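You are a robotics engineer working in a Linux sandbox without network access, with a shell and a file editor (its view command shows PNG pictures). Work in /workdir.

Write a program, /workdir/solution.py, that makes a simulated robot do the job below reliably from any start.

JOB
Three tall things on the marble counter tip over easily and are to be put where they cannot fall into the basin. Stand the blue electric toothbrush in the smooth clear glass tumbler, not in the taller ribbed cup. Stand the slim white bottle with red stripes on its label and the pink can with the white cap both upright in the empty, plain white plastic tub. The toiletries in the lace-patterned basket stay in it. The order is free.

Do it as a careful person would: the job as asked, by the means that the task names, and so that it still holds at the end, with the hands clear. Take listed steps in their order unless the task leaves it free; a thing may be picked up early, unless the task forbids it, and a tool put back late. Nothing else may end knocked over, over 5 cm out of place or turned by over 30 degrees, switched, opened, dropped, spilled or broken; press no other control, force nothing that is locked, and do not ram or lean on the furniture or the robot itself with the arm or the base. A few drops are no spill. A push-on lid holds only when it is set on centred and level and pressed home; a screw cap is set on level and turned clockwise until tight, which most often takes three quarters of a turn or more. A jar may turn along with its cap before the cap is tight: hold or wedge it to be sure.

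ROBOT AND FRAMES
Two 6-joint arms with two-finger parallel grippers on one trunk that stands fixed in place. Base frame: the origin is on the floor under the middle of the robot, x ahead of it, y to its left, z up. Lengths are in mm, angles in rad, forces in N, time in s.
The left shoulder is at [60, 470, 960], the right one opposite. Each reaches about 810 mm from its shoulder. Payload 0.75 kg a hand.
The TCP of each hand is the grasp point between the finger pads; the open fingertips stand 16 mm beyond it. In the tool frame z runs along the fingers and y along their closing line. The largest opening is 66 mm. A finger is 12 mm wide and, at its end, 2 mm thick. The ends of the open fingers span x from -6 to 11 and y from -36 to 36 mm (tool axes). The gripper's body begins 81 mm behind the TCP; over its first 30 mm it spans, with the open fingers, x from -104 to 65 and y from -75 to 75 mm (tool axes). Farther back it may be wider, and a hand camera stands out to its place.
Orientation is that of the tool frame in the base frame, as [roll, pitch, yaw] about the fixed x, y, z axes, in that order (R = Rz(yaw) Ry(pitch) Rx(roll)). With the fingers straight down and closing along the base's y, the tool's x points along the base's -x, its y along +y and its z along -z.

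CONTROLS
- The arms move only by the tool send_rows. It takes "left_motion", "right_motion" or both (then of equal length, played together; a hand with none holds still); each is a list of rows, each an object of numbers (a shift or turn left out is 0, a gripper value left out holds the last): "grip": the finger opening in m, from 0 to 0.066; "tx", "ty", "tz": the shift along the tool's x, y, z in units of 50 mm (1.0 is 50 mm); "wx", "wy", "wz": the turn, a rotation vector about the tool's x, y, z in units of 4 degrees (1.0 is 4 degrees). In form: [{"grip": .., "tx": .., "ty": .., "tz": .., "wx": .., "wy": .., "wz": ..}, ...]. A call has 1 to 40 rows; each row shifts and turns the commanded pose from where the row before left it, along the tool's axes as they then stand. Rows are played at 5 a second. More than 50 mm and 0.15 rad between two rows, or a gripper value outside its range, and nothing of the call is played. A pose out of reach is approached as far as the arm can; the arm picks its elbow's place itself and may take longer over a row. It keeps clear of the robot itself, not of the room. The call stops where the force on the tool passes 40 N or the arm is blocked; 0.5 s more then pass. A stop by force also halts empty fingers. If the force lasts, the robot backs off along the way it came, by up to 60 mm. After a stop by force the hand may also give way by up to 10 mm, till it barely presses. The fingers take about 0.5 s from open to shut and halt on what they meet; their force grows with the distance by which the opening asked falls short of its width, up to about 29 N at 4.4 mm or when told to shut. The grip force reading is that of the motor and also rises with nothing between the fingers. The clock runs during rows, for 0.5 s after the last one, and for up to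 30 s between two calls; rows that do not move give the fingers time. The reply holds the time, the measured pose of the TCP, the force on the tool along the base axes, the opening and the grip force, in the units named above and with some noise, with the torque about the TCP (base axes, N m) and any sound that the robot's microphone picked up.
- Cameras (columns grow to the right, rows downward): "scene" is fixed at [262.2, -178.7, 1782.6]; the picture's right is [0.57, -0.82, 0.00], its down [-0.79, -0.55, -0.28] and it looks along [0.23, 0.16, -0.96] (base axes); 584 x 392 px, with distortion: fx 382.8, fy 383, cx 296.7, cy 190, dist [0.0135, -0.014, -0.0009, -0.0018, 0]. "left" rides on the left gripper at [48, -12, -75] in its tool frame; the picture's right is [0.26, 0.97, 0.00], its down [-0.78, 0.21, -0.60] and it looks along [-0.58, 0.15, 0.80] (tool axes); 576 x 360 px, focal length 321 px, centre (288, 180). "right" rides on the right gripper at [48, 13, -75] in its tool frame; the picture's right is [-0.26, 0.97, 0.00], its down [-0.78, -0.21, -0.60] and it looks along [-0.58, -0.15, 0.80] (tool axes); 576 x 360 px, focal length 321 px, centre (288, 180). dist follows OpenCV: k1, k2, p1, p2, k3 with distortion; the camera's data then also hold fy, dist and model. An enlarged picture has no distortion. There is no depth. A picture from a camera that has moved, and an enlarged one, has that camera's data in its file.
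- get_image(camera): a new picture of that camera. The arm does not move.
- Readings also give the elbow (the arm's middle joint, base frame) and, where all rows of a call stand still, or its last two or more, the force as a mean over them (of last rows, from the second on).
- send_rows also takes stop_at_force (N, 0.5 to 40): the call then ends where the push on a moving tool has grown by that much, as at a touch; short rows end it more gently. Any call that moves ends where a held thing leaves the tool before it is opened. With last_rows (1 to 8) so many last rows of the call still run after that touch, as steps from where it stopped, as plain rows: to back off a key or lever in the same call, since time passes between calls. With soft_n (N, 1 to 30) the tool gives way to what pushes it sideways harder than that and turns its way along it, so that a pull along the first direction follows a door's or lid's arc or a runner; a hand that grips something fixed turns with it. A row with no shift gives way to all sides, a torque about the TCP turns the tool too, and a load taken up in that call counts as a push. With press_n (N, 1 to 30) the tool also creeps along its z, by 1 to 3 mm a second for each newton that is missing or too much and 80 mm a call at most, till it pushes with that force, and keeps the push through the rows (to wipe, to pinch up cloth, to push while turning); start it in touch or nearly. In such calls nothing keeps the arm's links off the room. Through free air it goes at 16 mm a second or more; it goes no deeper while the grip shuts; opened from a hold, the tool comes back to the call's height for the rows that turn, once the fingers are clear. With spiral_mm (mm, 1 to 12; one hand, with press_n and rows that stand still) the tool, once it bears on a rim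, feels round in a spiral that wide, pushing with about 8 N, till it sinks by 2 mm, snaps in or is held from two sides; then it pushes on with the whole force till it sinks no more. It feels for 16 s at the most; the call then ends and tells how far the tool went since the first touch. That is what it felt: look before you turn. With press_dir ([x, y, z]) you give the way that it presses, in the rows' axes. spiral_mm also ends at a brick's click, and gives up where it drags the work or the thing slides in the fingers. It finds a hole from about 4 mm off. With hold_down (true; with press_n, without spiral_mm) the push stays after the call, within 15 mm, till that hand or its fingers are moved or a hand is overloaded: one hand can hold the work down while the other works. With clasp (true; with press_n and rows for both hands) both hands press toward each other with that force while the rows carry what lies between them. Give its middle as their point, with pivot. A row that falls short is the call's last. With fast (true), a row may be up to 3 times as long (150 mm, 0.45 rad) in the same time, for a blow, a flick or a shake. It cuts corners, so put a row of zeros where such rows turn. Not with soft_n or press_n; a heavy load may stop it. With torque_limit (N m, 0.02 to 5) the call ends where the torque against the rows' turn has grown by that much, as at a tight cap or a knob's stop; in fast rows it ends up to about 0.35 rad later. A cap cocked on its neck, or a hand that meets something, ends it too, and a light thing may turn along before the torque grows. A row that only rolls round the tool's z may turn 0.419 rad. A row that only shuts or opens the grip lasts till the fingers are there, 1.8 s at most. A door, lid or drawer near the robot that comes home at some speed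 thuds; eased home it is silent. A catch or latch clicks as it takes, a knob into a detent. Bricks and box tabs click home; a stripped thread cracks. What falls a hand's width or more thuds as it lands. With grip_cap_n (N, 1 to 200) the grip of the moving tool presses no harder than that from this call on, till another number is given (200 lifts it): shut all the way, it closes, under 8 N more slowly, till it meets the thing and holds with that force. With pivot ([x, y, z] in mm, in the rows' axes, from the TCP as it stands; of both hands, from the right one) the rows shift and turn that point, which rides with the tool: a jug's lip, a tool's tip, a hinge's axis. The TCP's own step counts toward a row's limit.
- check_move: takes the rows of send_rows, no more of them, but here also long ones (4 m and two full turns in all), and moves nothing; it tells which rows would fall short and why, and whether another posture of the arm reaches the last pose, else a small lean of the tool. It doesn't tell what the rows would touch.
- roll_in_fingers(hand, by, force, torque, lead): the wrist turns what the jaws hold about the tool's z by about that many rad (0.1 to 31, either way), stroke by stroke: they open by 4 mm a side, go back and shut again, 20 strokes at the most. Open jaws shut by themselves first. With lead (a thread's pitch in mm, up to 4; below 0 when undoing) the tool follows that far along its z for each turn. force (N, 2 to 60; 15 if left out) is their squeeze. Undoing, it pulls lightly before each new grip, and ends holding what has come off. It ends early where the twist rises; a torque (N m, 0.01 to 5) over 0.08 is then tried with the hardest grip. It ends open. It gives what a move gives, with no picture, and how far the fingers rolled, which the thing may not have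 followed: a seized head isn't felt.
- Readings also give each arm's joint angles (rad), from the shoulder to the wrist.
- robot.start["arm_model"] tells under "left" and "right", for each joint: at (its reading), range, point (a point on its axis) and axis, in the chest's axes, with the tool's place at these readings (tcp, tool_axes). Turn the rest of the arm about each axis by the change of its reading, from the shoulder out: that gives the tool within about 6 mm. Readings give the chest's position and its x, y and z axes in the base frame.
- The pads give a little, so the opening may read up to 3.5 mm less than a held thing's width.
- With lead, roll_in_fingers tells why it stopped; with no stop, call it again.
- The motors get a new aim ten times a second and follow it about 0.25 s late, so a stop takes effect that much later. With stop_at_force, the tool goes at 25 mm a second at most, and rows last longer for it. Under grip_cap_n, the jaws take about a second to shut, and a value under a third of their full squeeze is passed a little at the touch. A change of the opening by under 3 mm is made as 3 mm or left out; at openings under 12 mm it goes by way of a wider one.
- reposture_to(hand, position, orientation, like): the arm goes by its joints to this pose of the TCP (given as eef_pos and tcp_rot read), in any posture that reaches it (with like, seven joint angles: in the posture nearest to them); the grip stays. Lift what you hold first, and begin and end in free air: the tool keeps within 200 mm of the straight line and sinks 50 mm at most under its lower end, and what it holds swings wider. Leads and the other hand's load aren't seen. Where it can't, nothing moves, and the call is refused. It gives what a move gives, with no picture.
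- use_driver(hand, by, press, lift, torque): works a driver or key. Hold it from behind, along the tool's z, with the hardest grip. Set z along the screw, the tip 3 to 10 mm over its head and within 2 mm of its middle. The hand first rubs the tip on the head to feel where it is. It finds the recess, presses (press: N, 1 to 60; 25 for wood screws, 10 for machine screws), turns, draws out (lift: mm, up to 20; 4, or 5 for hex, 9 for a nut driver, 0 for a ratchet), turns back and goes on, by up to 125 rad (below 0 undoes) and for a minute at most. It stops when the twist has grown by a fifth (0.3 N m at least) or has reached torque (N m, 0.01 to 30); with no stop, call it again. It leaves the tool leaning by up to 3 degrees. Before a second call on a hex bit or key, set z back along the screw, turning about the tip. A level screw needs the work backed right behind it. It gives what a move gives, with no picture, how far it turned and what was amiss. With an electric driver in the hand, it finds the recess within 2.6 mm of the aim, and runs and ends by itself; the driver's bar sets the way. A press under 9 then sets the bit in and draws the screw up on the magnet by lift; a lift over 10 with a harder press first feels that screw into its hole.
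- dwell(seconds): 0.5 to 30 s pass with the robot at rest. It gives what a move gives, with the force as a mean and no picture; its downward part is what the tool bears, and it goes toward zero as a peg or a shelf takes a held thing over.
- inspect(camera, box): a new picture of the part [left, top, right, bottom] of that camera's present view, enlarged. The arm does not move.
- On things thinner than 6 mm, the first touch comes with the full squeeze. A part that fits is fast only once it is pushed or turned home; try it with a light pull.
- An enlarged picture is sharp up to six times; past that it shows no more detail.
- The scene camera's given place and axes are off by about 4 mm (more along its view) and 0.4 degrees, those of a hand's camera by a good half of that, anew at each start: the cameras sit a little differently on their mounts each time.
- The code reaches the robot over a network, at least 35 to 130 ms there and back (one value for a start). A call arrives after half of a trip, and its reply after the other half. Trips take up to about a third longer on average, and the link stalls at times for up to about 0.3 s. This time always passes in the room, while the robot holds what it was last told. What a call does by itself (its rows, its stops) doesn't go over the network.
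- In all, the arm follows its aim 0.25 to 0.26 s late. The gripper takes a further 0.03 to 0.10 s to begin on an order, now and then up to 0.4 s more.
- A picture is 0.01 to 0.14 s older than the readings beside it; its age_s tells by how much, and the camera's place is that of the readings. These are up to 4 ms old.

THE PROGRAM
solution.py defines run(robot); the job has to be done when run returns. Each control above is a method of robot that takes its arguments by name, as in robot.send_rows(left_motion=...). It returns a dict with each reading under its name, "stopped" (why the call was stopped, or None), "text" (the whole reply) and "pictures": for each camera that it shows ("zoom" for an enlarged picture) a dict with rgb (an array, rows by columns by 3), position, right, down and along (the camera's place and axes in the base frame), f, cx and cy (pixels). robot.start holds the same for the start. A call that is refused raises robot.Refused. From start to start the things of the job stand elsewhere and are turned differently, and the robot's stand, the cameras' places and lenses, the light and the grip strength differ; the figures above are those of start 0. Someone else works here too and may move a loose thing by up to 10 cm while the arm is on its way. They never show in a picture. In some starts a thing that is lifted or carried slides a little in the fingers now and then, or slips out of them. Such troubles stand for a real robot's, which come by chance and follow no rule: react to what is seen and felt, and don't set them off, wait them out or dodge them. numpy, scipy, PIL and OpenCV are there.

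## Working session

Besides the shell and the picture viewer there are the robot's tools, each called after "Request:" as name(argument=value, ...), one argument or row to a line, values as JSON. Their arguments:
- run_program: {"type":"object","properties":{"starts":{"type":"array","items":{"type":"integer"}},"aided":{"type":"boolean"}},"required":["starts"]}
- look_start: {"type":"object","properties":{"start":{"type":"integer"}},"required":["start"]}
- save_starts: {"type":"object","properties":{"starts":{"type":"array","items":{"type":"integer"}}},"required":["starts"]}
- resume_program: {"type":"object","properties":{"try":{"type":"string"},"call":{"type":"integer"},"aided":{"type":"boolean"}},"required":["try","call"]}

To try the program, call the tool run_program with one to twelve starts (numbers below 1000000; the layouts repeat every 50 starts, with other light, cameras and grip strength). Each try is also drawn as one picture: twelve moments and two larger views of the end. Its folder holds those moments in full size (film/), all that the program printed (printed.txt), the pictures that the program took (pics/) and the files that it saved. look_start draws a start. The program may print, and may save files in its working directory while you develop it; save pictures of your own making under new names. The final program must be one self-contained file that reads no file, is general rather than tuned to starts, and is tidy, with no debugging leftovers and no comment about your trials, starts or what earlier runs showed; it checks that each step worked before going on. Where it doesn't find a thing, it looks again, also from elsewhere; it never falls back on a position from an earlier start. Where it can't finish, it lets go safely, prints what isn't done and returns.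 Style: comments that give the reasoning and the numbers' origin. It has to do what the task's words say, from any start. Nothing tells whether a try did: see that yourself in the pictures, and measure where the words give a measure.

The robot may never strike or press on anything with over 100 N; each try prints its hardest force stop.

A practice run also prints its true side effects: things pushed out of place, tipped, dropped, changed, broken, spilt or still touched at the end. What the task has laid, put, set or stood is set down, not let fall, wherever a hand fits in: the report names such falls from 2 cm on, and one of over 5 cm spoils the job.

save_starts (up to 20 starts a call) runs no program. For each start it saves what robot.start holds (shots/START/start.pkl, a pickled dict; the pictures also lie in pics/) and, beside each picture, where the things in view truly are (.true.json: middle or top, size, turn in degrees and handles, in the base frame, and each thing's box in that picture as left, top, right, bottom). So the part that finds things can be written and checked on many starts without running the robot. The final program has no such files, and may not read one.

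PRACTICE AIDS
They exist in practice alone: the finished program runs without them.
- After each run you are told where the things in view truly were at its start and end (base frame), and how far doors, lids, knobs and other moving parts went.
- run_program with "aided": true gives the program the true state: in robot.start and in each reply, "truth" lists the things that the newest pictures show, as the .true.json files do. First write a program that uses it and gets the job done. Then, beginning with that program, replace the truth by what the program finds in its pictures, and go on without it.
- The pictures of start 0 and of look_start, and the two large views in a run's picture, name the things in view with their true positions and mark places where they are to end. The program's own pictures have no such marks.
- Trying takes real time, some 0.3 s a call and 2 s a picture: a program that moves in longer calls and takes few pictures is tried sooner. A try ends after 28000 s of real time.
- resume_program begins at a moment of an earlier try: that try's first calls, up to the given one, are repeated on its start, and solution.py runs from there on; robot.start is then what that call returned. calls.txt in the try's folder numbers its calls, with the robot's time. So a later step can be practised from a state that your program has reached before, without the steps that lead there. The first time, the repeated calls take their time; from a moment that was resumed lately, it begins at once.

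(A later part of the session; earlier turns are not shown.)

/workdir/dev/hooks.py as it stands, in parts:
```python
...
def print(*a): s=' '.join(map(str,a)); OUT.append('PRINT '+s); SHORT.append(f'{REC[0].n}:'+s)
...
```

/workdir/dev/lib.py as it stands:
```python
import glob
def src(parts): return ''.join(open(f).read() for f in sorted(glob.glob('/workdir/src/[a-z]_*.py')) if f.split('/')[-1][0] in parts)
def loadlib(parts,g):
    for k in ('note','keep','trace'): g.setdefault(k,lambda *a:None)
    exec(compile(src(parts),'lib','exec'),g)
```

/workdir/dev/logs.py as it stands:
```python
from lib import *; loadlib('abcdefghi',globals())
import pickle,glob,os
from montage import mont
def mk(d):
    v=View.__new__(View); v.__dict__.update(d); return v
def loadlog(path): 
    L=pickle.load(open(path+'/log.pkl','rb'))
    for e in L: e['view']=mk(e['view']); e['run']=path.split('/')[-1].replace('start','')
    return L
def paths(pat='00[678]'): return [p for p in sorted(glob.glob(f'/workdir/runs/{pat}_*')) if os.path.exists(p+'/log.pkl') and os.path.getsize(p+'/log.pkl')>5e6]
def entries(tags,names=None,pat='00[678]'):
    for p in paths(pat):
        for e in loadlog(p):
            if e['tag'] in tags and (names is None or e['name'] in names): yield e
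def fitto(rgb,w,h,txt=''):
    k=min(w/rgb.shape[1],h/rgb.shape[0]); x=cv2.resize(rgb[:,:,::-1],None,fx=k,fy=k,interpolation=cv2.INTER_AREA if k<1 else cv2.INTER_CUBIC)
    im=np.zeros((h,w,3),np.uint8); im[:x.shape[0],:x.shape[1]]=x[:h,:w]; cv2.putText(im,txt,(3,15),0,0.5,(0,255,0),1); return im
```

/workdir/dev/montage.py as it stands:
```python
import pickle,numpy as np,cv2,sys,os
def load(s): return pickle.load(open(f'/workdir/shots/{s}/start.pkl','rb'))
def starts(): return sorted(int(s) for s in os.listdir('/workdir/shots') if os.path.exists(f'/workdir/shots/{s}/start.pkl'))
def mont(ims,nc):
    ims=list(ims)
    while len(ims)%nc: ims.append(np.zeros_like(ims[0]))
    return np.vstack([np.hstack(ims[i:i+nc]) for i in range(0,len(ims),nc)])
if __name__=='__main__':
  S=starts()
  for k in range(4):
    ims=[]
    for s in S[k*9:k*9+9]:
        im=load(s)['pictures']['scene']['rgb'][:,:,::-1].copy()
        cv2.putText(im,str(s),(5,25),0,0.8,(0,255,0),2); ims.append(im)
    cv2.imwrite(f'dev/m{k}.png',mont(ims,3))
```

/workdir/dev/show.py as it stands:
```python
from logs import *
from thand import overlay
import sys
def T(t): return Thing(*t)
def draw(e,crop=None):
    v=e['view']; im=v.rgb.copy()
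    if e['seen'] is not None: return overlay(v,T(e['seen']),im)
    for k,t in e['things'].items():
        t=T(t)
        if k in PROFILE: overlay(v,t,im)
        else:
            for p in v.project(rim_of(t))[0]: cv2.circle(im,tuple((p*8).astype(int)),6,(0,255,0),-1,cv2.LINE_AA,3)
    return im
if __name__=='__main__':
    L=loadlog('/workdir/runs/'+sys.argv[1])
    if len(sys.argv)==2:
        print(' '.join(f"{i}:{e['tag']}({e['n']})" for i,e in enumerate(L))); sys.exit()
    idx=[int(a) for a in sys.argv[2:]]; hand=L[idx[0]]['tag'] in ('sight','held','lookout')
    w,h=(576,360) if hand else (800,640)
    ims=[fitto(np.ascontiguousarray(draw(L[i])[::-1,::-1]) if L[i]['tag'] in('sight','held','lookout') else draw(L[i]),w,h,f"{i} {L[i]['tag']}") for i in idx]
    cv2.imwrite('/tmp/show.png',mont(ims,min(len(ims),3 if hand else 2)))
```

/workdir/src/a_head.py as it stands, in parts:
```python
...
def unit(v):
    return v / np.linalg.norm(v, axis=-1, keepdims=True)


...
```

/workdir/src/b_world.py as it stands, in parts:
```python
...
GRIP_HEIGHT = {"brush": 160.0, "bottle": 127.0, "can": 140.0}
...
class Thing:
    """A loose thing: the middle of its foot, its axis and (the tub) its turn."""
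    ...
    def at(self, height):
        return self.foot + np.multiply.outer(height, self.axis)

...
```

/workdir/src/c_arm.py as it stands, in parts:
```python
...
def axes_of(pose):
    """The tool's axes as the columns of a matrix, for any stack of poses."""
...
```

```bash
cd /workdir/dev; python show.py 011_start30; head -c 6000 ../runs/011_start30/trace.txt; python show.py 011_start30 0
```

```text
0:survey(8) 1:pre_scene(13) 2:sight(14) 3:sight(16) 4:sight(18) 5:sight(20) 6:sight(22) 7:held(26) 8:held(27) 9:hover_scene(28) 10:held(30) 11:hover_scene(31) 12:held(32) 13:hover_scene(33) 14:held(35) 15:hover_scene(36) 16:held(37) 17:hover_scene(38) 18:held(40) 19:hover_scene(41) 20:held(55) 21:sight(58) 22:survey(63) 23:pre_scene(68) 24:sight(69) 25:sight(71) 26:sight(73) 27:sight(75) 28:held(79) 29:held(81) 30:hover_scene(82) 31:held(84) 32:hover_scene(85) 33:held(99) 34:sight(102) 35:survey(107) 36:lookout(109) 37:pre_scene(115) 38:sight(116) 39:sight(118) 40:sight(120) 41:sight(122) 42:held(126) 43:held(133) 44:survey(140) 45:lookout(142) 46:pre_scene(148) 47:sight(149) 48:sight(151) 49:sight(153) 50:sight(155) 51:held(159) 52:survey(167) 53:lookout(169) 54:pre_scene(175) 55:sight(176) 56:sight(178) 57:sight(180) 58:sight(182) 59:held(186) 60:held(188) 61:hover_scene(189) 62:held(191) 63:held(198) 64:survey(210) 65:lookout(212) 66:pre_scene(218) 67:sight(219) 68:sight(221) 69:sight(223) 70:sight(225) 71:held(229) 72:held(231) 73:hover_scene(232) 74:held(234) 75:hover_scene(235) 76:held(238) 77:held(248) 78:survey(255) 79:lookout(257) 80:pre_scene(263) 81:sight(264) 82:sight(266) 83:sight(268) 84:sight(270) 85:held(274) 86:held(276) 87:hover_scene(277) 88:held(279) 89:held(289) 90:survey(296) 91:lookout(298) 92:pre_scene(304) 93:sight(305) 94:sight(307) 95:sight(309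) 96:sight(311) 97:held(315) 98:held(317) 99:hover_scene(318) 100:held(320) 101:held(329) 102:survey(336) 103:lookout(338) 104:pre_scene(344) 105:sight(345) 106:sight(347) 107:sight(349) 108:sight(351) 109:held(356) 110:held(358) 111:hover_scene(359) 112:held(361) 113:hover_scene(362) 114:held(365) 115:held(375) 116:survey(382) 117:lookout(384) 118:pre_scene(390) 119:sight(391) 120:sight(393) 121:survey(400) 122:lookout(402) 123:pre_scene(408) 124:sight(409) 125:sight(411) 126:sight(413) 127:sight(415) 128:held(419) 129:held(421) 130:hover_scene(422) 131:held(424) 132:hover_scene(425) 133:held(427) 134:held(433) 135:survey(445) 136:lookout(447)
glass 0.78 glass@[ 491.  -283.5  895. ] ax[0. 0.] T[497.0, -277.0, 941.0] tilt 0 z[895.0, 987.0]
tub 0.73 tub@[ 530.7 -155.4  895. ] ax[0. 0.] yaw90
brush 0.97 brush@[ 393.6 -151.9  895. ] ax[0. 0.] T[399.0, -144.0, 1002.0] tilt 0 z[895.0, 1110.0]
can 0.71 can@[ 694.2 -160.5  895. ] ax[0. 0.] T[703.0, -151.0, 985.0] tilt 0 z[895.0, 1075.0]
bottle 0.47 bottle@[535.6  -0.2 895. ] ax[0. 0.] T[543.0, 9.0, 966.0] tilt 0 z[895.0, 1037.0]
JOB can right 0.34 [ 694.2 -160.5 1035. ] [52.5 24. ] [ 562.2 -141.4 1039. ] 67.50 T[703.0, -151.0, 985.0] tilt 0 z[895.0, 1075.0]
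way 44.25 [214.5  44.3] T[703.0, -151.0, 985.0] tilt 0 z[895.0, 1075.0]
glass 0.67 glass@[ 491.4 -283.9  895. ] ax[0. 0.] True T[497.0, -277.0, 941.0] tilt 0 z[895.0, 987.0]
tub 0.31 tub@[576.6 -31.5 895. ] ax[0. 0.] yaw2 True T[537.0, -148.0, 934.0] tilt 0 z[895.0, 973.0]
brush 0.69 brush@[ 393.6 -152.   895. ] ax[0. 0.] T[399.0, -144.0, 1002.0] tilt 0 z[895.0, 1110.0]
bottle 0.64 bottle@[535.7  -0.3 895. ] ax[0. 0.] T[543.0, 9.0, 966.0] tilt 0 z[895.0, 1037.0]
can 0.74 can@[ 694.3 -160.5  895. ] ax[0. 0.] T[703.0, -151.0, 985.0] tilt 0 z[895.0, 1075.0]
sight 0.45 can@[ 708.1 -162.2  900.2] ax[0.5 0.7] [15.1 -0.1  5.1] T[703.0, -151.0, 985.0] tilt 0 z[895.0, 1075.0]
  14 t22.8 approach [ 649.5 -219.3 1050.5   52.9   24.2    0.3] lead[0.1 0.5 0.1] w66.1 F[-20.6, -3.3, -1.3] [ 59.9  58.7 -10.4  -0.3  -0.2  -0.3] T[703.0, -151.0, 985.0] tilt 0 z[895.0, 1075.0]
sight 0.48 can@[ 708.2 -157.5  900.4] ax[-0.1 -0.1] [-1.4  2.9  0.3] T[703.0, -151.0, 985.0] tilt 0 z[895.0, 1075.0]
  16 t31.8 approach [ 685.6 -195.4 1049.2   52.3   24.     0.2] lead[-1.1  2.7 -0.2] w66.1 F[-24.3, -5.3, -3.1] [22.4 37.7 -8.8  0.2  0.  -0.2] T[703.0, -151.0, 985.0] tilt 0 z[895.0, 1075.0]
sight 0.49 can@[ 708.3 -157.   900. ] ax[-0.1 -0.2] [-0.   0.2 -0.4] T[703.0, -151.0, 985.0] tilt 0 z[895.0, 1075.0]
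  18 t33.4 approach [ 683.8 -190.4 1045.5   52.4   23.9    0. ] lead[-2.   2.8  3.4] w66.1 F[-2.5, -0.7, 2.0] [24.1 32.9 -5.5  0.1  0.1 -0. ] T[703.0, -151.0, 985.0] tilt 0 z[895.0, 1075.0]
sight 0.46 can@[ 710.  -151.4  901.2] ax[-1.3 -1.8] [-1.2  1.7  1.1] T[703.0, -151.0, 985.0] tilt 0 z[895.0, 1075.0]
  20 t35.5 approach [ 697.8 -170.4 1046.    52.4   24.    -0.4] lead[-1.4  3.3  0.7] w66.1 F[-26.9, -7.0, -3.9] [ 9.  14.7 -4.9  0.1  0.   0.4] T[703.0, -151.0, 985.0] tilt 0 z[895.0, 1075.0]
sight 0.47 can@[ 710.2 -147.3  901.3] ax[-1.7 -3.1] [-0.7  1.  -0. ] T[703.0, -151.0, 985.0] tilt 0 z[895.0, 1075.0]
  22 t37.7 approach [ 706.6 -154.9 1040.5   52.6   24.     0.4] lead[-1.2  2.4  1.2] w66.1 F[-29.2, -8.2, -3.3] [-0.5  0.1  0.5 -0.1  0.   0.2] T[703.0, -151.0, 985.0] tilt 0 z[895.0, 1075.0]
  23 t41.0 shut     [ 706.  -153.  1042.2   52.8   24.     0.2] lead[-0.6  0.6 -0.4] w42.6 F[-9.4, -1.9, 1.8]  T[703.0, -151.0, 985.0] tilt 0 z[895.0, 1075.0]
  24 t42.7 rise     [ 701.9 -154.8 1042.9   53.4   25.7    1.1] lead[-5.6 -0.6 28.9] w42.6 F[12.9, 4.5, -4.6]  T[699.0, -153.0, 985.0] tilt 1 z[895.0, 1076.0]
  25 t44.5 rise     [ 698.1 -156.6 1063.3   52.6   25.3    1.1] lead[-6.9  0.1 37.8] w42.6 F[-1.5, -0.4, -10.0]  T[695.0, -155.0, 1005.0] tilt 1 z[915.0, 1096.0]
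hold 0.35 can@[123.7   0.   64.1] ax[-50.8  -0. ] -0.16 [0. 0. 0.] 42.60 T[695.0, -155.0, 1006.0] tilt 1 z[915.0, 1096.0]
way 20.19 [20.2 26.1] T[695.0, -155.0, 1006.0] tilt 1 z[915.0, 1096.0]
  26 t44.5 carried  [ 698.7 -157.2 1062.7   52.8   25.2    1.2] lead[-7.4  0.7 38.4] w42.6 F[-1.5, -0.4, -10.0]  T[695.0, -155.0, 1006.0] tilt 1 z[915.0, 1096.0]
hold 0.36 can@[123.7   0.   64.1] ax[-50.8  -0. ] -0.21 [0. 0. 0.] 42.60 T[695.0, -155.0, 1006.0] tilt 1 z[916.0, 1097.0]
tub 0.33 tub@[ 524.  -168.3  895. ] ax[0. 0.] yaw99 True T[537.0, -148.0, 934.0] tilt 0 z[895.0, 973.0]
way 19.94 [19.9 26.1] T[695.0, -155.0, 1007.0] tilt 1 z[916.0, 1097.0]
  29 t50.7 carried  [ 573.9 -137.2 1147.5   66.9   24.7    0.5] lead[-1.   3.8  4.8] w42.9 F[-21.8, -7.3, -8.3]  T[575.0, -127.0, 1043.0] tilt 6 z[951.0, 1135.0]
hold 0.19 can@[157.8  10.7  85. ] ax[-50.3  -3.4] 39.73 [ 0.5 -3.4 -0.8] 42.90 T[575.0, -127.0, 1043.0] tilt 6 z[951.0, 1135.0]
tub 0.53 tub@[ 472.1 -129.2  895. ] ax[0. 0.] yaw89 False T[478.0, -122.0, 934.0] tilt 0 z[895.0, 973.0]
way -16.21 [-16.2  24.6] T[575.0, -127.0, 1044.0] tilt 6 z[952.0, 1136.0]
  31 t50.7 carried  [ 574.4 -137.7 1147.    67.1   24.6    0.6] lead[-1.5  4.4  5.4] w42.9 F[-21.8, -7.3, -8.3]  T[575.0, -127.0, 1044.0] tilt 6 z[952.0, 1136.0]
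hold 0.19 can@[158.1  10.6  85. ] ax[-50.4  -3.4] 39.92 [ 0.5 -3.4 -0.7] 42.90 T[575.0, -127.0, 1044.0] tilt 6 z[952.0, 1136.0]
tub 0.54 tub@[ 472.  -129.2  895. ] ax[0. 0.] yaw89 False T[478.0, -122.0, 934.0] tilt 0 z[895.0, 973.0]
way -15.70 [-15.7  24.6] T[575.0, -127.0, 1044.0] tilt 6 z[952.0, 1136.0]
  34 t57.7 carried  [ 524.6 -113.4 1181.1   89.3   24.9    0.2] lead[-1.8  3.1  3.8] w42.9 F[-24.7, -9.3, -13.7]  T[524.0, -107.0, 1076.0] tilt 6 z[984.0, 1168.0]
hold 0.25 can@[162.9   0.   84.4] ax[-50.8  -0. ] 43.96 [0. 0. 0.] 42.90 T[524.0, -107.0, 1076.0] tilt 6 z[984.0, 1168.0]
tub 0.53 tub@[ 461.3 -130.8  895. ] ax[0. 0.] yaw91 False T[468.0, -124.0, 934.0] tilt 0 z[895.0, 973.0]
way 16.66 [16.7 24. ] T[524.0, -107.0, 1076.0] tilt 6 z[984.0, 1168.0]
  36 t57.7 carried  [ 525.2 -114.1 1180.5   89.4   24.7    0.3] lead[-2.4  3.9  4.4] w42.9 F[-24.7, -9.3, -13.7]  T[524.0, -107.0, 1076.0] tilt 6 z[984.0, 1168.0]
hold 0.24 can@[163.    0.   84.5] ax[-50.8  -0. ] 44.07 [0. 0. 0.] 42.90 T[524.0, -107.0, 1076.0] tilt 6 z[984.0, 1168.0]
tub 0.53 tub@[ 461.5 -130.8  895. ] ax[0. 0.] yaw91 False T[468.0, -124.0, 934.0] tilt 0 z[895.0, 973.0]
way 16.76 [16.8 24. ] T[524.0, -107.0, 1076.0] tilt 6 z[984.0, 1168.0]
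  39 t62.7 carried  [ 502.1 -110.3 1185.4   96.9   24.7    0.4] lead[-1.8  2.8  3.3] w42.9 F[-26.6, -10.3, -15.5]  T[500.0, -104.0, 1081.0] tilt 6 z[988.0, 1173.0]
hold 0.26 can@[164.2   0.   85.1] ax[-50.8  -0. ] 45.41 [0. 0. 0.] 42.90 T[500.0, -104.0, 1081.0] tilt 6 z[988.0, 1173.0]
tub 0.53 tub@[ 461.2 -130.7  895. ] ax[0. 0.] yaw9
```

View /tmp/show.png

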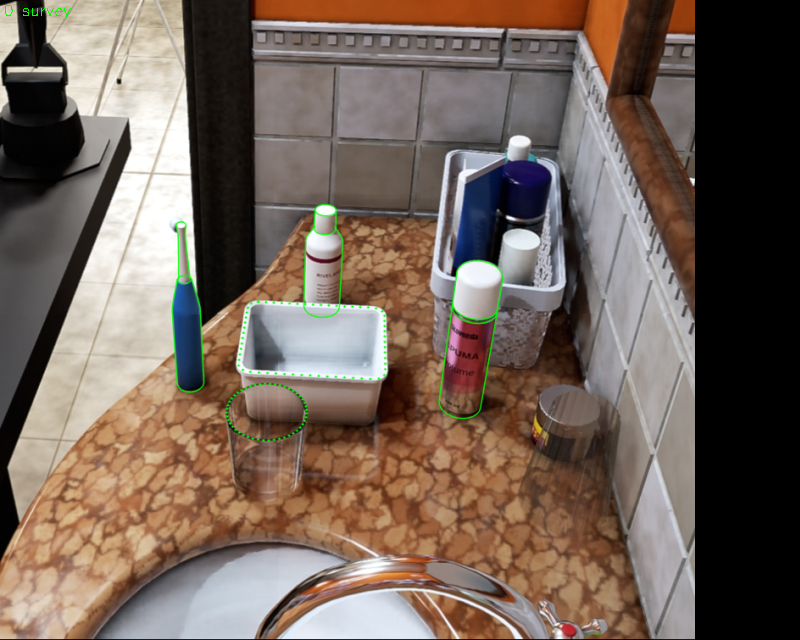

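```bash
cd /workdir/dev; python show.py 011_start30 9 11 22 35
```

```text
(no output)
```

View /tmp/show.png

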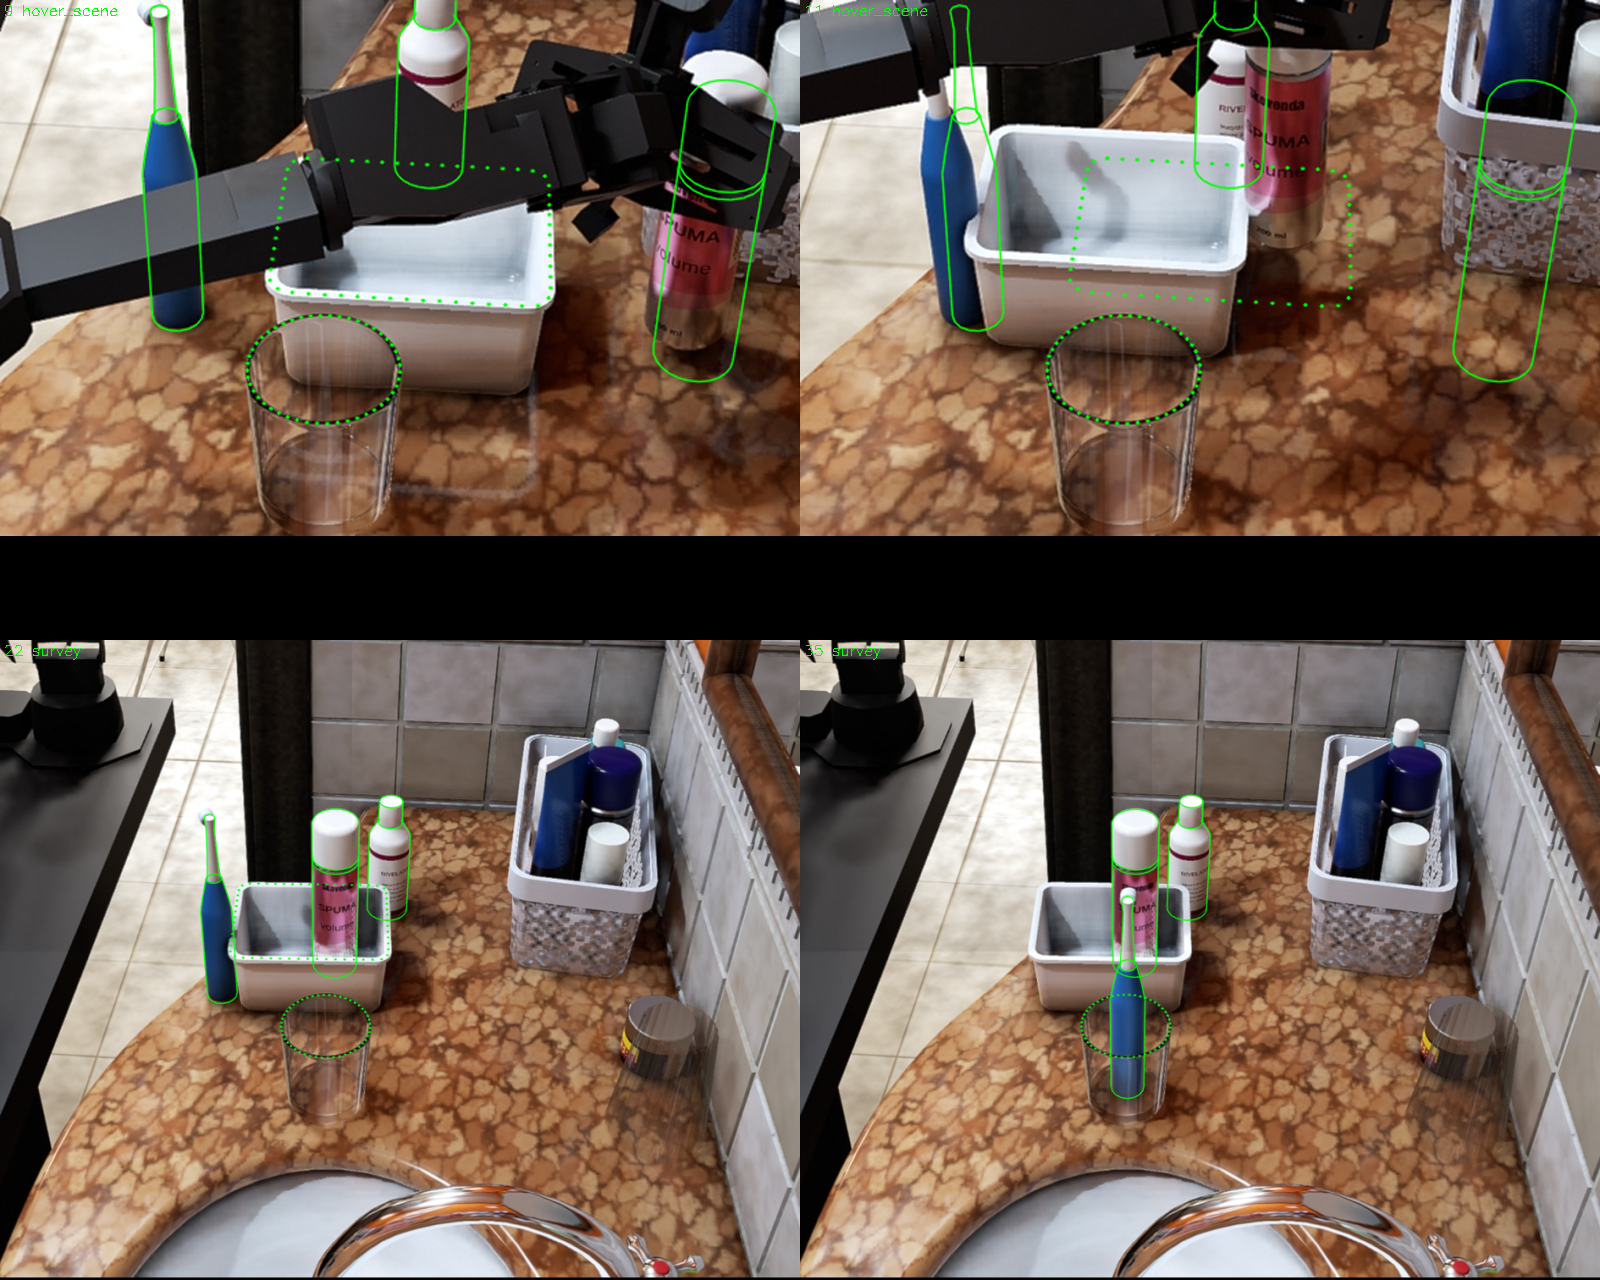

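```bash
cd /workdir/dev; python show.py 011_start19; grep -n "sight\|JOB" ../runs/011_start19/trace.txt | cut -c1-170 | tail -32; grep -n -B4 "slipped" ../runs/*/trace.txt | cut -c1-260 | head -30; cat theld.py
```

```text
0:survey(8) 1:pre_scene(13) 2:sight(14) 3:sight(16) 4:sight(18) 5:sight(20) 6:held(24) 7:held(25) 8:hover_scene(26) 9:held(28) 10:hover_scene(29) 11:held(44) 12:sight(47) 13:survey(52) 14:pre_scene(57) 15:sight(58) 16:survey(65) 17:pre_scene(70) 18:sight(71) 19:survey(78) 20:pre_scene(83) 21:sight(84) 22:sight(86) 23:sight(88) 24:sight(90) 25:held(94) 26:held(96) 27:hover_scene(97) 28:held(99) 29:hover_scene(100) 30:held(115) 31:sight(118) 32:survey(123) 33:pre_scene(128) 34:sight(129) 35:survey(136) 36:pre_scene(141) 37:sight(142) 38:survey(149) 39:pre_scene(154) 40:sight(155) 41:survey(162) 42:pre_scene(167) 43:sight(168) 44:survey(175) 45:pre_scene(180) 46:sight(181) 47:survey(188) 48:pre_scene(193) 49:sight(194) 50:survey(201) 51:pre_scene(206) 52:sight(207) 53:survey(214)
6:JOB can left 0.36 [ 610.1  -21.1 1035. ] [-30.  18.] [ 512.6   90.2 1039. ] -7.50 T[613.0, -17.0, 985.0] tilt 0 z[895.0, 1075.0]
13:sight 0.44 can@[611.1 -13.6 895.6] ax[1.7 2.9] [ 5.2 14.7  0.4] T[613.0, -17.0, 985.0] tilt 0 z[895.0, 1075.0]
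15:sight 0.46 can@[614.5 -15.7 898. ] ax[0.1 3.8] [-0.5  0.1  2.3] T[613.0, -17.0, 985.0] tilt 0 z[895.0, 1075.0]
17:sight 0.47 can@[613.8 -16.4 898. ] ax[0.5 3.6] [ 0.2 -1.2 -0. ] T[613.0, -17.0, 985.0] tilt 0 z[895.0, 1075.0]
19:sight 0.42 can@[611.7 -16.  898.1] ax[1.3 3.3] [-0.2 -0.4  0.2] T[613.0, -17.0, 985.0] tilt 0 z[895.0, 1075.0]
49:sight 0.49 can@[515.   95.  895.3] ax[-0.2  2.9] [-0.4 -0.1 -2. ] T[516.0, 90.0, 989.0] tilt 0 z[899.0, 1079.0]
56:JOB brush right 0.11 [ 398.3  -96.8 1055. ] [15. 30.] [ 498.2 -105.1 1067. ] 7.50 T[399.0, -92.0, 1002.0] tilt 0 z[895.0, 1110.0]
63:sight 0.15 brush@[385.  -93.4 872.5] ax[ 1.4 -3.9] [ -9.3  -7.5 -22.9] T[399.0, -92.0, 1002.0] tilt 0 z[895.0, 1110.0]
73:JOB brush right 0.12 [ 398.3  -96.8 1055. ] [ 7.5 24. ] [ 498.3 -105.1 1067. ] 0.00 T[399.0, -92.0, 1002.0] tilt 0 z[895.0, 1110.0]
80:sight 0.08 brush@[ 393.1 -102.8  866. ] ax[ 0.1 -1.9] [ -4.8 -11.2 -29.1] T[399.0, -92.0, 1002.0] tilt 0 z[895.0, 1110.0]
90:JOB bottle left 0.12 [ 574.2  263.2 1022. ] [22.5 24. ] [ 460.    47.5 1026. ] 15.00 T[577.0, 269.0, 966.0] tilt 0 z[895.0, 1037.0]
97:sight 0.27 bottle@[573.8 273.8 888.9] ax[-0.2  1.9] [-0.9 14.8 -6.2] T[577.0, 269.0, 966.0] tilt 0 z[895.0, 1037.0]
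99:sight 0.31 bottle@[574.3 272.7 891.2] ax[0.2 2.6] [1.4 0.3 2.2] T[577.0, 269.0, 966.0] tilt 0 z[895.0, 1037.0]
101:sight 0.29 bottle@[575.1 273.  892.4] ax[0.1 2.3] [ 0.7 -0.2  1.3] T[577.0, 269.0, 966.0] tilt 0 z[895.0, 1037.0]
103:sight 0.25 bottle@[574.1 270.7 892.7] ax[0.6 3. ] [ 0.1 -0.8  0.2] T[577.0, 269.0, 966.0] tilt 0 z[895.0, 1037.0]
133:sight 0.27 bottle@[457.2  58.5 894.1] ax[1.8 2.3] [-3.6  1.4 -3.3] T[462.0, 55.0, 970.0] tilt 0 z[899.0, 1041.0]
140:JOB brush right 0.02 [ 398.2  -96.8 1055. ] [ 0. 18.] [ 498.2 -105.1 1067. ] -7.50 T[399.0, -92.0, 1002.0] tilt 0 z[895.0, 1110.0]
147:sight 0.02 brush@[398.3 -81.8 902.9] ax[0.4 0.6] [ 1.1 16.6  7.9] T[399.0, -92.0, 1002.0] tilt 0 z[895.0, 1110.0]
157:JOB brush right 0.03 [ 398.2  -96.8 1055. ] [ 0. 12.] [ 498.2 -105.1 1067. ] -7.50 T[399.0, -92.0, 1002.0] tilt 0 z[895.0, 1110.0]
164:sight 0.04 brush@[ 399.9 -103.1  892.5] ax[-0.1 -3.9] [  1.2 -17.4  -2.9] T[399.0, -92.0, 1002.0] tilt 0 z[895.0, 1110.0]
174:JOB brush right 0.01 [ 398.2  -96.8 1055. ] [15. 30.] [ 498.2 -105.1 1067. ] 7.50 T[399.0, -92.0, 1002.0] tilt 0 z[895.0, 1110.0]
181:sight 0.11 brush@[388.6 -93.  872.1] ax[ 0.7 -3.9] [ -7.7  -7.2 -23.3] T[399.0, -92.0, 1002.0] tilt 0 z[895.0, 1110.0]
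191:JOB brush right 0.01 [ 398.2  -96.8 1055. ] [ 7.5 24. ] [ 498.2 -105.1 1067. ] 0.00 T[399.0, -92.0, 1002.0] tilt 0 z[895.0, 1110.0]
198:sight 0.09 brush@[ 383.5 -101.   867.2] ax[ 0.3 -2.3] [-13.8 -10.7 -27.9] T[399.0, -92.0, 1002.0] tilt 0 z[895.0, 1110.0]
208:JOB brush right 0.02 [ 398.2  -96.8 1055. ] [ 0. 18.] [ 498.2 -105.1 1067. ] -7.50 T[399.0, -92.0, 1002.0] tilt 0 z[895.0, 1110.0]
215:sight 0.02 brush@[ 389.7 -114.3  915.3] ax[ 0.3 -2.7] [ -7.6 -25.   20.1] T[399.0, -92.0, 1002.0] tilt 0 z[895.0, 1110.0]
225:JOB brush right 0.03 [ 398.3  -96.8 1055. ] [ 0. 12.] [ 498.2 -105.1 1067. ] -7.50 T[399.0, -92.0, 1002.0] tilt 0 z[895.0, 1110.0]
232:sight 0.05 brush@[ 386.1 -116.6  872.2] ax[0.1 1. ] [-11.9 -16.9 -22.9] T[399.0, -92.0, 1002.0] tilt 0 z[895.0, 1110.0]
242:JOB brush right 0.01 [ 398.2  -96.8 1055. ] [15. 30.] [ 498.2 -105.  1067. ] 7.50 T[399.0, -92.0, 1002.0] tilt 0 z[895.0, 1110.0]
249:sight 0.12 brush@[381.6 -93.4 872.5] ax[ 1.4 -3.9] [-12.7  -7.5 -22.9] T[399.0, -92.0, 1002.0] tilt 0 z[895.0, 1110.0]
from thand import *
A=pickle.load(open('/tmp/hand.pkl','rb')); n=sys.argv[1]; ims=[]
for e in A:
    if e['name']!=n: continue
    v=e['view']=mk(e['view']); P=e['poses'][e['side']]; R=axes_of(P); T=e['truth'][n]; G=GRIP_HEIGHT[n]
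    if e['tag']=='at':
        t,q=locate_close(v,Thing(n,np.array([*T['centre'][:2],895.]),UP),(33,24,25),0.12)
        ax=R.T@t.axis; c=R.T@(t.at(G)-P[:3]); ax[1]=0; ax=unit(ax); c[1]=0; z0=P[2]-895
        print('\n',e['run'].ljust(7),c.round(),end='')
    if e['tag'] in('lift','hover','down'):
        half=(length_of(n)-G)/2
        g=Thing(n,P[:3]+R@(c-(G+half-3)*ax),R@ax)
        t,q=locate_close(v,g,(3,half+6,9),0.04)
        c2=R.T@(t.at(G)-P[:3]); 
        print(f" | q{q:.2f} slide {(c-c2)@ax:3.0f} true {P[2]-T['foot_top_z'][0]-z0:3.0f} lat {c2[1]:2.0f} lean {np.degrees(R.T@t.axis-ax).round()[1:]}",end='')
        if e['tag']=='hover': ims.append(fitto(np.ascontiguousarray(overlay(v,t)[::-1,::-1][:,130:450]),256,288,e['run']))
cv2.imwrite(f'h_{n}.png',mont(ims[:21],7))
```

```bash
cd /workdir/dev; python show.py 011_start29; grep -n -A45 "JOB brush" ../runs/011_start29/trace.txt | grep -v "approach\|sight\|@\[.*ax\[0. 0.\]" | cut -c1-200 | head -32
```

```text
0:survey(8) 1:pre_scene(13) 2:sight(14) 3:sight(16) 4:sight(18) 5:sight(20) 6:held(24) 7:held(26) 8:hover_scene(27) 9:held(29) 10:hover_scene(30) 11:held(45) 12:sight(48) 13:survey(53) 14:pre_scene(58) 15:sight(59) 16:sight(61) 17:sight(63) 18:sight(65) 19:held(68) 20:held(70) 21:hover_scene(71) 22:held(73) 23:hover_scene(74) 24:held(89) 25:sight(92) 26:survey(97) 27:pre_scene(102) 28:sight(103) 29:sight(105) 30:sight(107) 31:sight(109) 32:held(113) 33:held(115) 34:hover_scene(116) 35:held(118) 36:hover_scene(119) 37:held(121) 38:held(128) 39:survey(135) 40:lookout(137) 41:pre_scene(143) 42:sight(144) 43:survey(151) 44:lookout(153) 45:pre_scene(159) 46:sight(160) 47:survey(167) 48:lookout(169) 49:pre_scene(175) 50:sight(176) 51:survey(183) 52:lookout(185) 53:pre_scene(191) 54:sight(192) 55:survey(199) 56:lookout(201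) 57:pre_scene(207) 58:sight(208) 59:survey(215) 60:lookout(217) 61:pre_scene(223) 62:sight(224) 63:survey(231) 64:lookout(233) 65:pre_scene(239) 66:sight(240) 67:survey(247) 68:lookout(249) 69:pre_scene(255) 70:sight(256) 71:survey(263) 72:lookout(265)
105:JOB brush right 0.01 [ 427.5 -189.8 1055. ] [67.5 30. ] [ 550.8 -191.1 1067. ] 60.00 T[426.0, -191.0, 1002.0] tilt 0 z[895.0, 1110.0]
106-way 47.11 [216.2  47.1] T[426.0, -191.0, 1002.0] tilt 0 z[895.0, 1110.0]
120-  110 t170.6 shut     [ 428.8 -186.1 1055.2   66.8   29.7   -2.9] lead[ 1.   0.8 -1.8] w8.1 F[-3.1, -3.0, -0.2]  T[427.0, -192.0, 1003.0] tilt 1 z[895.0, 1110.0]
121-  111 t172.4 rise     [ 431.9 -186.1 1067.    67.4   31.5   -1.5] lead[-2.1  0.8 16.4] w8.1 F[-0.4, 1.0, -10.6]  T[429.0, -192.0, 1015.0] tilt 2 z[907.0, 1123.0]
122-  112 t174.1 rise     [ 429.2 -184.8 1085.2   67.2   29.6   -2.7] lead[-2.5 -0.5 16.4] w5.2 F[0.7, 2.6, -9.9]  T[427.0, -191.0, 1007.0] tilt 1 z[899.0, 1115.0]
123-hold 0.14 brush@[143.3  -0.   69.9] ax[-51.1   0. ] 0.00 [0. 0. 0.] 5.20 T[427.0, -192.0, 1008.0] tilt 1 z[900.0, 1115.0]
124-way 31.55 [32.8 31.6] T[427.0, -192.0, 1008.0] tilt 1 z[900.0, 1115.0]
125-  114 t176.8 carried  [ 473.3 -204.7 1193.9   64.7   30.3   -2.9] lead[0.8 0.5 2.4] w6.8 F[-15.2, -3.4, -11.9]  T[471.0, -221.0, 1097.0] tilt 5 z[988.0, 1206.0]
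126-hold 0.09 brush@[143.3  -0.   69.9] ax[-51.1   0. ] 0.00 [0. 0. 0.] 6.80 T[467.0, -219.0, 1097.0] tilt 4 z[989.0, 1206.0]
128-way 31.55 [61.1 31.6] T[468.0, -219.0, 1098.0] tilt 4 z[989.0, 1206.0]
129-  117 t179.8 carried  [ 551.2 -190.6 1173.9   60.1   30.1   -2.6] lead[-0.2  1.4 -5. ] w6.8 F[2.8, -0.2, 6.7]  T[528.0, -223.0, 1081.0] tilt 18 z[973.0, 1188.0]
130-hold 0.11 brush@[143.3  -0.   69.9] ax[-51.1   0. ] 0.00 [0. 0. 0.] 6.80 T[528.0, -223.0, 1080.0] tilt 18 z[973.0, 1188.0]
132-TROUBLE the glass is no longer where it was 0 T[528.0, -223.0, 1080.0] tilt 18 z[973.0, 1188.0]
133-way 24.93 [36.8 24.9] T[528.0, -223.0, 1080.0] tilt 18 z[973.0, 1188.0]
134-  120 t183.8 carried  [ 429.5 -186.  1093.8   67.4   28.4   -2.9] lead[ -2.   -1.9 -15.9] w6.5 F[12.2, 5.4, 16.6]  T[415.0, -227.0, 1001.0] tilt 20 z[894.0, 1108.0]
135-hold -0.00 brush@[143.3  -0.   69.9] ax[-51.1   0. ] 0.00 [0. 0. 0.] 6.50 T[415.0, -227.0, 1001.0] tilt 20 z[894.0, 1108.0]
136-  122 t185.6 lower    [ 427.3 -184.4 1093.5   66.4   27.5   -3.9] lead[ -1.3  -5.1 -31.6] w6.5 F[13.6, 8.5, 25.3] [-0.2  3.5 40.6 -1.1 -2.6 -1.3] 15.49 T[413.0, -226.0, 1001.0] tilt 20 z[894.0, 11
137-  123 t187.0 lower    [ 425.2 -188.1 1055.2   67.1   30.5   -3.2] lead[ 0.8 -1.4 -9.3] w4.7 F[0.9, 2.7, 7.3] [-2.3 -0.2  2.3 -0.4  0.4 -0.7] 0.00 T[403.0, -262.0, 985.0] tilt 41 z[893.0, 1077.0]
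138-  124 t188.2 lower    [ 425.3 -189.4 1048.3   67.1   31.    -4. ] lead[ 0.7 -0.1 -7.4] w4.7 F[2.3, 0.5, 8.8] [-2.2 -1.5 -4.6 -0.4  0.9 -1.4] 0.00 T[404.0, -267.0, 981.0] tilt 44 z[890.0, 1071.0]
139-  125 t189.4 lower    [ 425.7 -190.2 1042.1   67.1   31.2   -4.5] lead[ 0.3  0.7 -6.2] w4.7 F[3.5, 0.1, 7.0] [ -1.8  -2.3 -10.8  -0.4   1.1  -1.9] 0.00 T[406.0, -269.0, 975.0] tilt 44 z[885.0, 106
140-  126 t190.7 lower    [ 426.9 -190.5 1036.8   66.9   31.3   -4.5] lead[-0.9  1.  -5.9] w4.7 F[1.6, -1.1, 5.4] [ -0.6  -2.6 -16.1  -0.6   1.2  -1.9] 0.00 T[407.0, -270.0, 969.0] tilt 44 z[880.0, 10
141-  127 t191.9 lower    [ 426.8 -191.  1031.7   66.9   31.3   -4.7] lead[-0.8  1.5 -5.8] w4.7 F[2.4, -0.7, 5.9] [ -0.7  -3.1 -21.2  -0.6   1.2  -2.1] 0.00 T[408.0, -270.0, 964.0] tilt 44 z[874.0, 10
142-hold 0.00 brush@[143.3  -0.   69.9] ax[-51.1   0. ] 0.00 [0. 0. 0.] 4.70 T[408.0, -270.0, 964.0] tilt 44 z[874.0, 1054.0]
143-PRINT the brush does not come to stand at its place
144-   TXT heard: thud
145-  129 t195.3 open     [ 426.9 -190.8 1031.6   67.    31.2   -5.1] lead[-0.9  1.3 -5.7] w65.5 F[-1.5, 0.1, 0.2]  T[588.0, -329.0, 831.0] tilt 38 z[734.0, 929.0]
146-  130 t198.1 back     [ 401.9 -255.9 1048.9   67.5   31.7   -2.1] lead[-4.2 -0.1  5.2] w65.5 F[14.7, 5.4, -0.1]  T[588.0, -329.0, 831.0] tilt 38 z[734.0, 929.0]
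147-PRINT the glass is no longer where it was; looking again
148-way 27.39 [ 27.4 217.9] T[588.0, -329.0, 831.0] tilt 38 z[734.0, 929.0]
--
161:JOB brush right 0.01 [ 432.6 -207.7 1055. ] [67.5 24. ] [ 553.1 -188.9 1067. ] 60.00 T[588.0, -329.0, 831.0] tilt 38 z[734.0, 929.0]
162-way 47.25 [211.4  47.3] T[588.0, -329.0, 831.0] tilt 38 z[734.0, 929.0]
```

```bash
cd /workdir/dev; cat > theld2.py <<'EOF'
from logs import *
from thand import overlay
from show import T
import sys
np.set_printoptions(suppress=True,linewidth=200)
def tool(t,P): R=axes_of(P); return Thing(t.name,(t.foot-P[:3])@R,t.axis@R)
def base(t,P): R=axes_of(P); return Thing(t.name,P[:3]+R@t.foot,R@t.axis)
rows=[]
for p in paths('01[01]'):
    first=None
    for i,e in enumerate(loadlog(p)):
        n=e['name']
        if e['tag']=='sight':
            P=e['poses'][e['side']]; h=tool(T(e['seen']),P); ax=unit(h.axis*[1,0,1]); pt=h.at(GRIP_HEIGHT[n])
            first=Thing(n,pt*[1,0,1]-GRIP_HEIGHT[n]*ax,ax); z0=P[2]-e['truth'][n]['foot_top_z'][0]
        if e['tag']=='held':
            P=e['poses'][e['side']]
            rows.append(dict(run=e['run'],i=i,name=n,view={k:e['view'].__dict__[k] for k in ('rgb','position','axes','f','centre','size')},P=P,first=(n,first.foot,first.axis,0),true=P[2]-e['truth'][n]['foot_top_z'][0]-z0,tilt=e['truth'][n]['tilt'],width=e['width'],now=n in e['now']))
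pickle.dump(rows,open('/tmp/held.pkl','wb')); print(len(rows))
for r in rows:
    if abs(r['true'])>11 or r['tilt']>4: print(r['run'],r['i'],r['name'],round(r['true']),r['tilt'],r['width'],r['now'])
EOF
python theld2.py
```

```text
225
011_21 22 can 17 6 44.9 True
011_21 24 can 15 4 44.9 True
011_22 7 can 13 0 44.2 True
011_22 8 can 13 1 44.2 True
011_24 6 can 28 1 44.3 True
011_24 7 can 28 1 44.3 True
011_24 40 bottle 20 3 19.4 True
011_24 41 bottle 20 1 19.4 True
011_26 7 can -11 3 41.8 True
011_26 9 can -11 5 41.8 True
011_26 11 can -7 5 41.8 True
011_29 7 bottle 2 5 19.8 True
011_29 32 brush 28 1 5.2 True
011_29 33 brush 47 4 6.8 True
011_29 35 brush 43 18 6.8 True
011_29 37 brush 42 20 6.5 True
011_29 38 brush 0 44 4.7 True
011_30 10 can 50 6 42.9 True
011_30 12 can 50 6 42.9 True
011_30 14 can 51 6 42.9 True
011_30 16 can 51 6 42.9 True
011_30 18 can 51 6 42.9 True
011_30 20 can 48 6 42.9 True
011_30 42 bottle 24 1 19.4 True
011_30 43 bottle 23 0 19.4 True
011_30 59 bottle 29 2 19.0 True
011_30 60 bottle 29 2 19.0 True
011_30 62 bottle 28 1 19.0 True
011_30 63 bottle 28 0 19.0 True
011_30 128 bottle 26 1 21.7 True
011_30 129 bottle 24 3 21.7 True
011_30 131 bottle 26 2 21.7 True
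011_30 133 bottle 27 4 21.7 True
011_30 134 bottle 25 2 21.3 True
```

```bash
cd /workdir/dev; grep -n "STOP\|TXT\|TROUBLE\|PRINT" ../runs/011_start30/trace.txt | cut -c1-200; grep -n -B3 -A3 "left the\|leaves\|no longer in" ../runs/011_start30/trace.txt | cut -c1-220 | head -30; grep -l "left the\|slip" ../runs/*/*.txt
```

```text
148:TROUBLE the bottle slid in the fingers 0 T[540.0, 4.0, 968.0] tilt 1 z[896.0, 1039.0]
157:PRINT the bottle slid in the fingers; looking again
191:   STOP stopped in row 4 (right hand): the held thing left the tool; the commanded pose is now the measured one
192:TROUBLE the right arm was stopped: stopped in row 4 (right hand): the held thing left the tool; the commanded pose is now the measured one 0 T[544.0, 0.0, 966.0] tilt 0 z[895.0, 1037.0]
195:PRINT the right arm was stopped: stopped in row 4 (right hand): the held thing left the tool; the commanded pose is now the measured one; looking again
232:TROUBLE the tub is no longer where it was 0 T[412.0, -17.0, 1064.0] tilt 2 z[992.0, 1136.0]
242:PRINT the bottle does not come to stand at its place
249:PRINT the tub is no longer where it was; looking again
290:TROUBLE the tub is no longer where it was 0 T[440.0, -131.0, 1063.0] tilt 3 z[991.0, 1136.0]
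306:PRINT the tub is no longer where it was; looking again
343:TROUBLE the tub is no longer where it was 0 T[401.0, -14.0, 1097.0] tilt 2 z[1025.0, 1169.0]
358:PRINT the tub is no longer where it was; looking again
395:TROUBLE the tub is no longer where it was 0 T[420.0, -20.0, 1083.0] tilt 2 z[1011.0, 1155.0]
409:PRINT the tub is no longer where it was; looking again
451:TROUBLE the tub is no longer where it was 0 T[439.0, -130.0, 1064.0] tilt 4 z[991.0, 1137.0]
467:PRINT the tub is no longer where it was; looking again
493:PRINT the bottle is not before the fingers; looking again
534:TROUBLE the tub is no longer where it was 0 T[442.0, -129.0, 1038.0] tilt 2 z[966.0, 1110.0]
543:PRINT the bottle does not come to stand at its place
550:PRINT the tub is no longer where it was; looking again
564:PRINT Not done: the bottle is not seen standing in the tub.
188-  158 t244.0 rise     [ 535.6    1.3 1040.3   -7.5   12.9    1.4] lead[-1.4 -6.1 37.8] w22.4 F[2.0, 3.9, -9.2]  T[536.0, -2.0, 989.0] tilt 1 z[918.0, 1060.0]
189-hold 0.29 bottle@[120.6   0.   25.5] ax[-56.2   0. ] -2.01 [0. 0. 0.] 22.40 T[536.0, -2.0, 989.0] tilt 1 z[918.0, 1060.0]
190-way 15.46 [15.5 20.7] T[536.0, -2.0, 989.0] tilt 1 z[918.0, 1060.0]
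191:   STOP stopped in row 4 (right hand): the held thing left the tool; the commanded pose is now the measured one
192:TROUBLE the right arm was stopped: stopped in row 4 (right hand): the held thing left the tool; the commanded pose is now the measured one 0 T[544.0, 0.0, 966.0] tilt 0 z[895.0, 1037.0]
193-  161 t248.3 open     [ 504.4    7.5 1073.    -0.6   12.7    1.9] lead[-0.1  0.  -0.5] w66.1 F[-8.6, -16.1, -4.0]  T[545.0, 0.0, 966.0] tilt 0 z[895.0, 1037.0]
194-  162 t251.1 back     [ 432.7   12.  1074.7   -0.8   12.9    0.9] lead[-2.9 -3.7 14.1] w66.1 F[10.1, 24.6, -1.0]  T[545.0, 0.0, 966.0] tilt 0 z[895.0, 1037.0]
195:PRINT the right arm was stopped: stopped in row 4 (right hand): the held thing left the tool; the commanded pose is now the measured one; looking again
196-way 52.44 [ 52.4 217.9] T[545.0, 0.0, 966.0] tilt 0 z[895.0, 1037.0]
197-glass 0.37 glass@[ 490.9 -284.2  895. ] ax[0. 0.] False T[497.0, -277.0, 941.0] tilt 0 z[895.0, 987.0]
198-tub 0.51 tub@[ 462.8 -124.2  895. ] ax[0. 0.] yaw93 False T[469.0, -117.0, 934.0] tilt 0 z[895.0, 973.0]
../runs/008_start8/printed.txt
../runs/008_start8/trace.txt
../runs/011_start30/printed.txt
../runs/011_start30/trace.txt
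```

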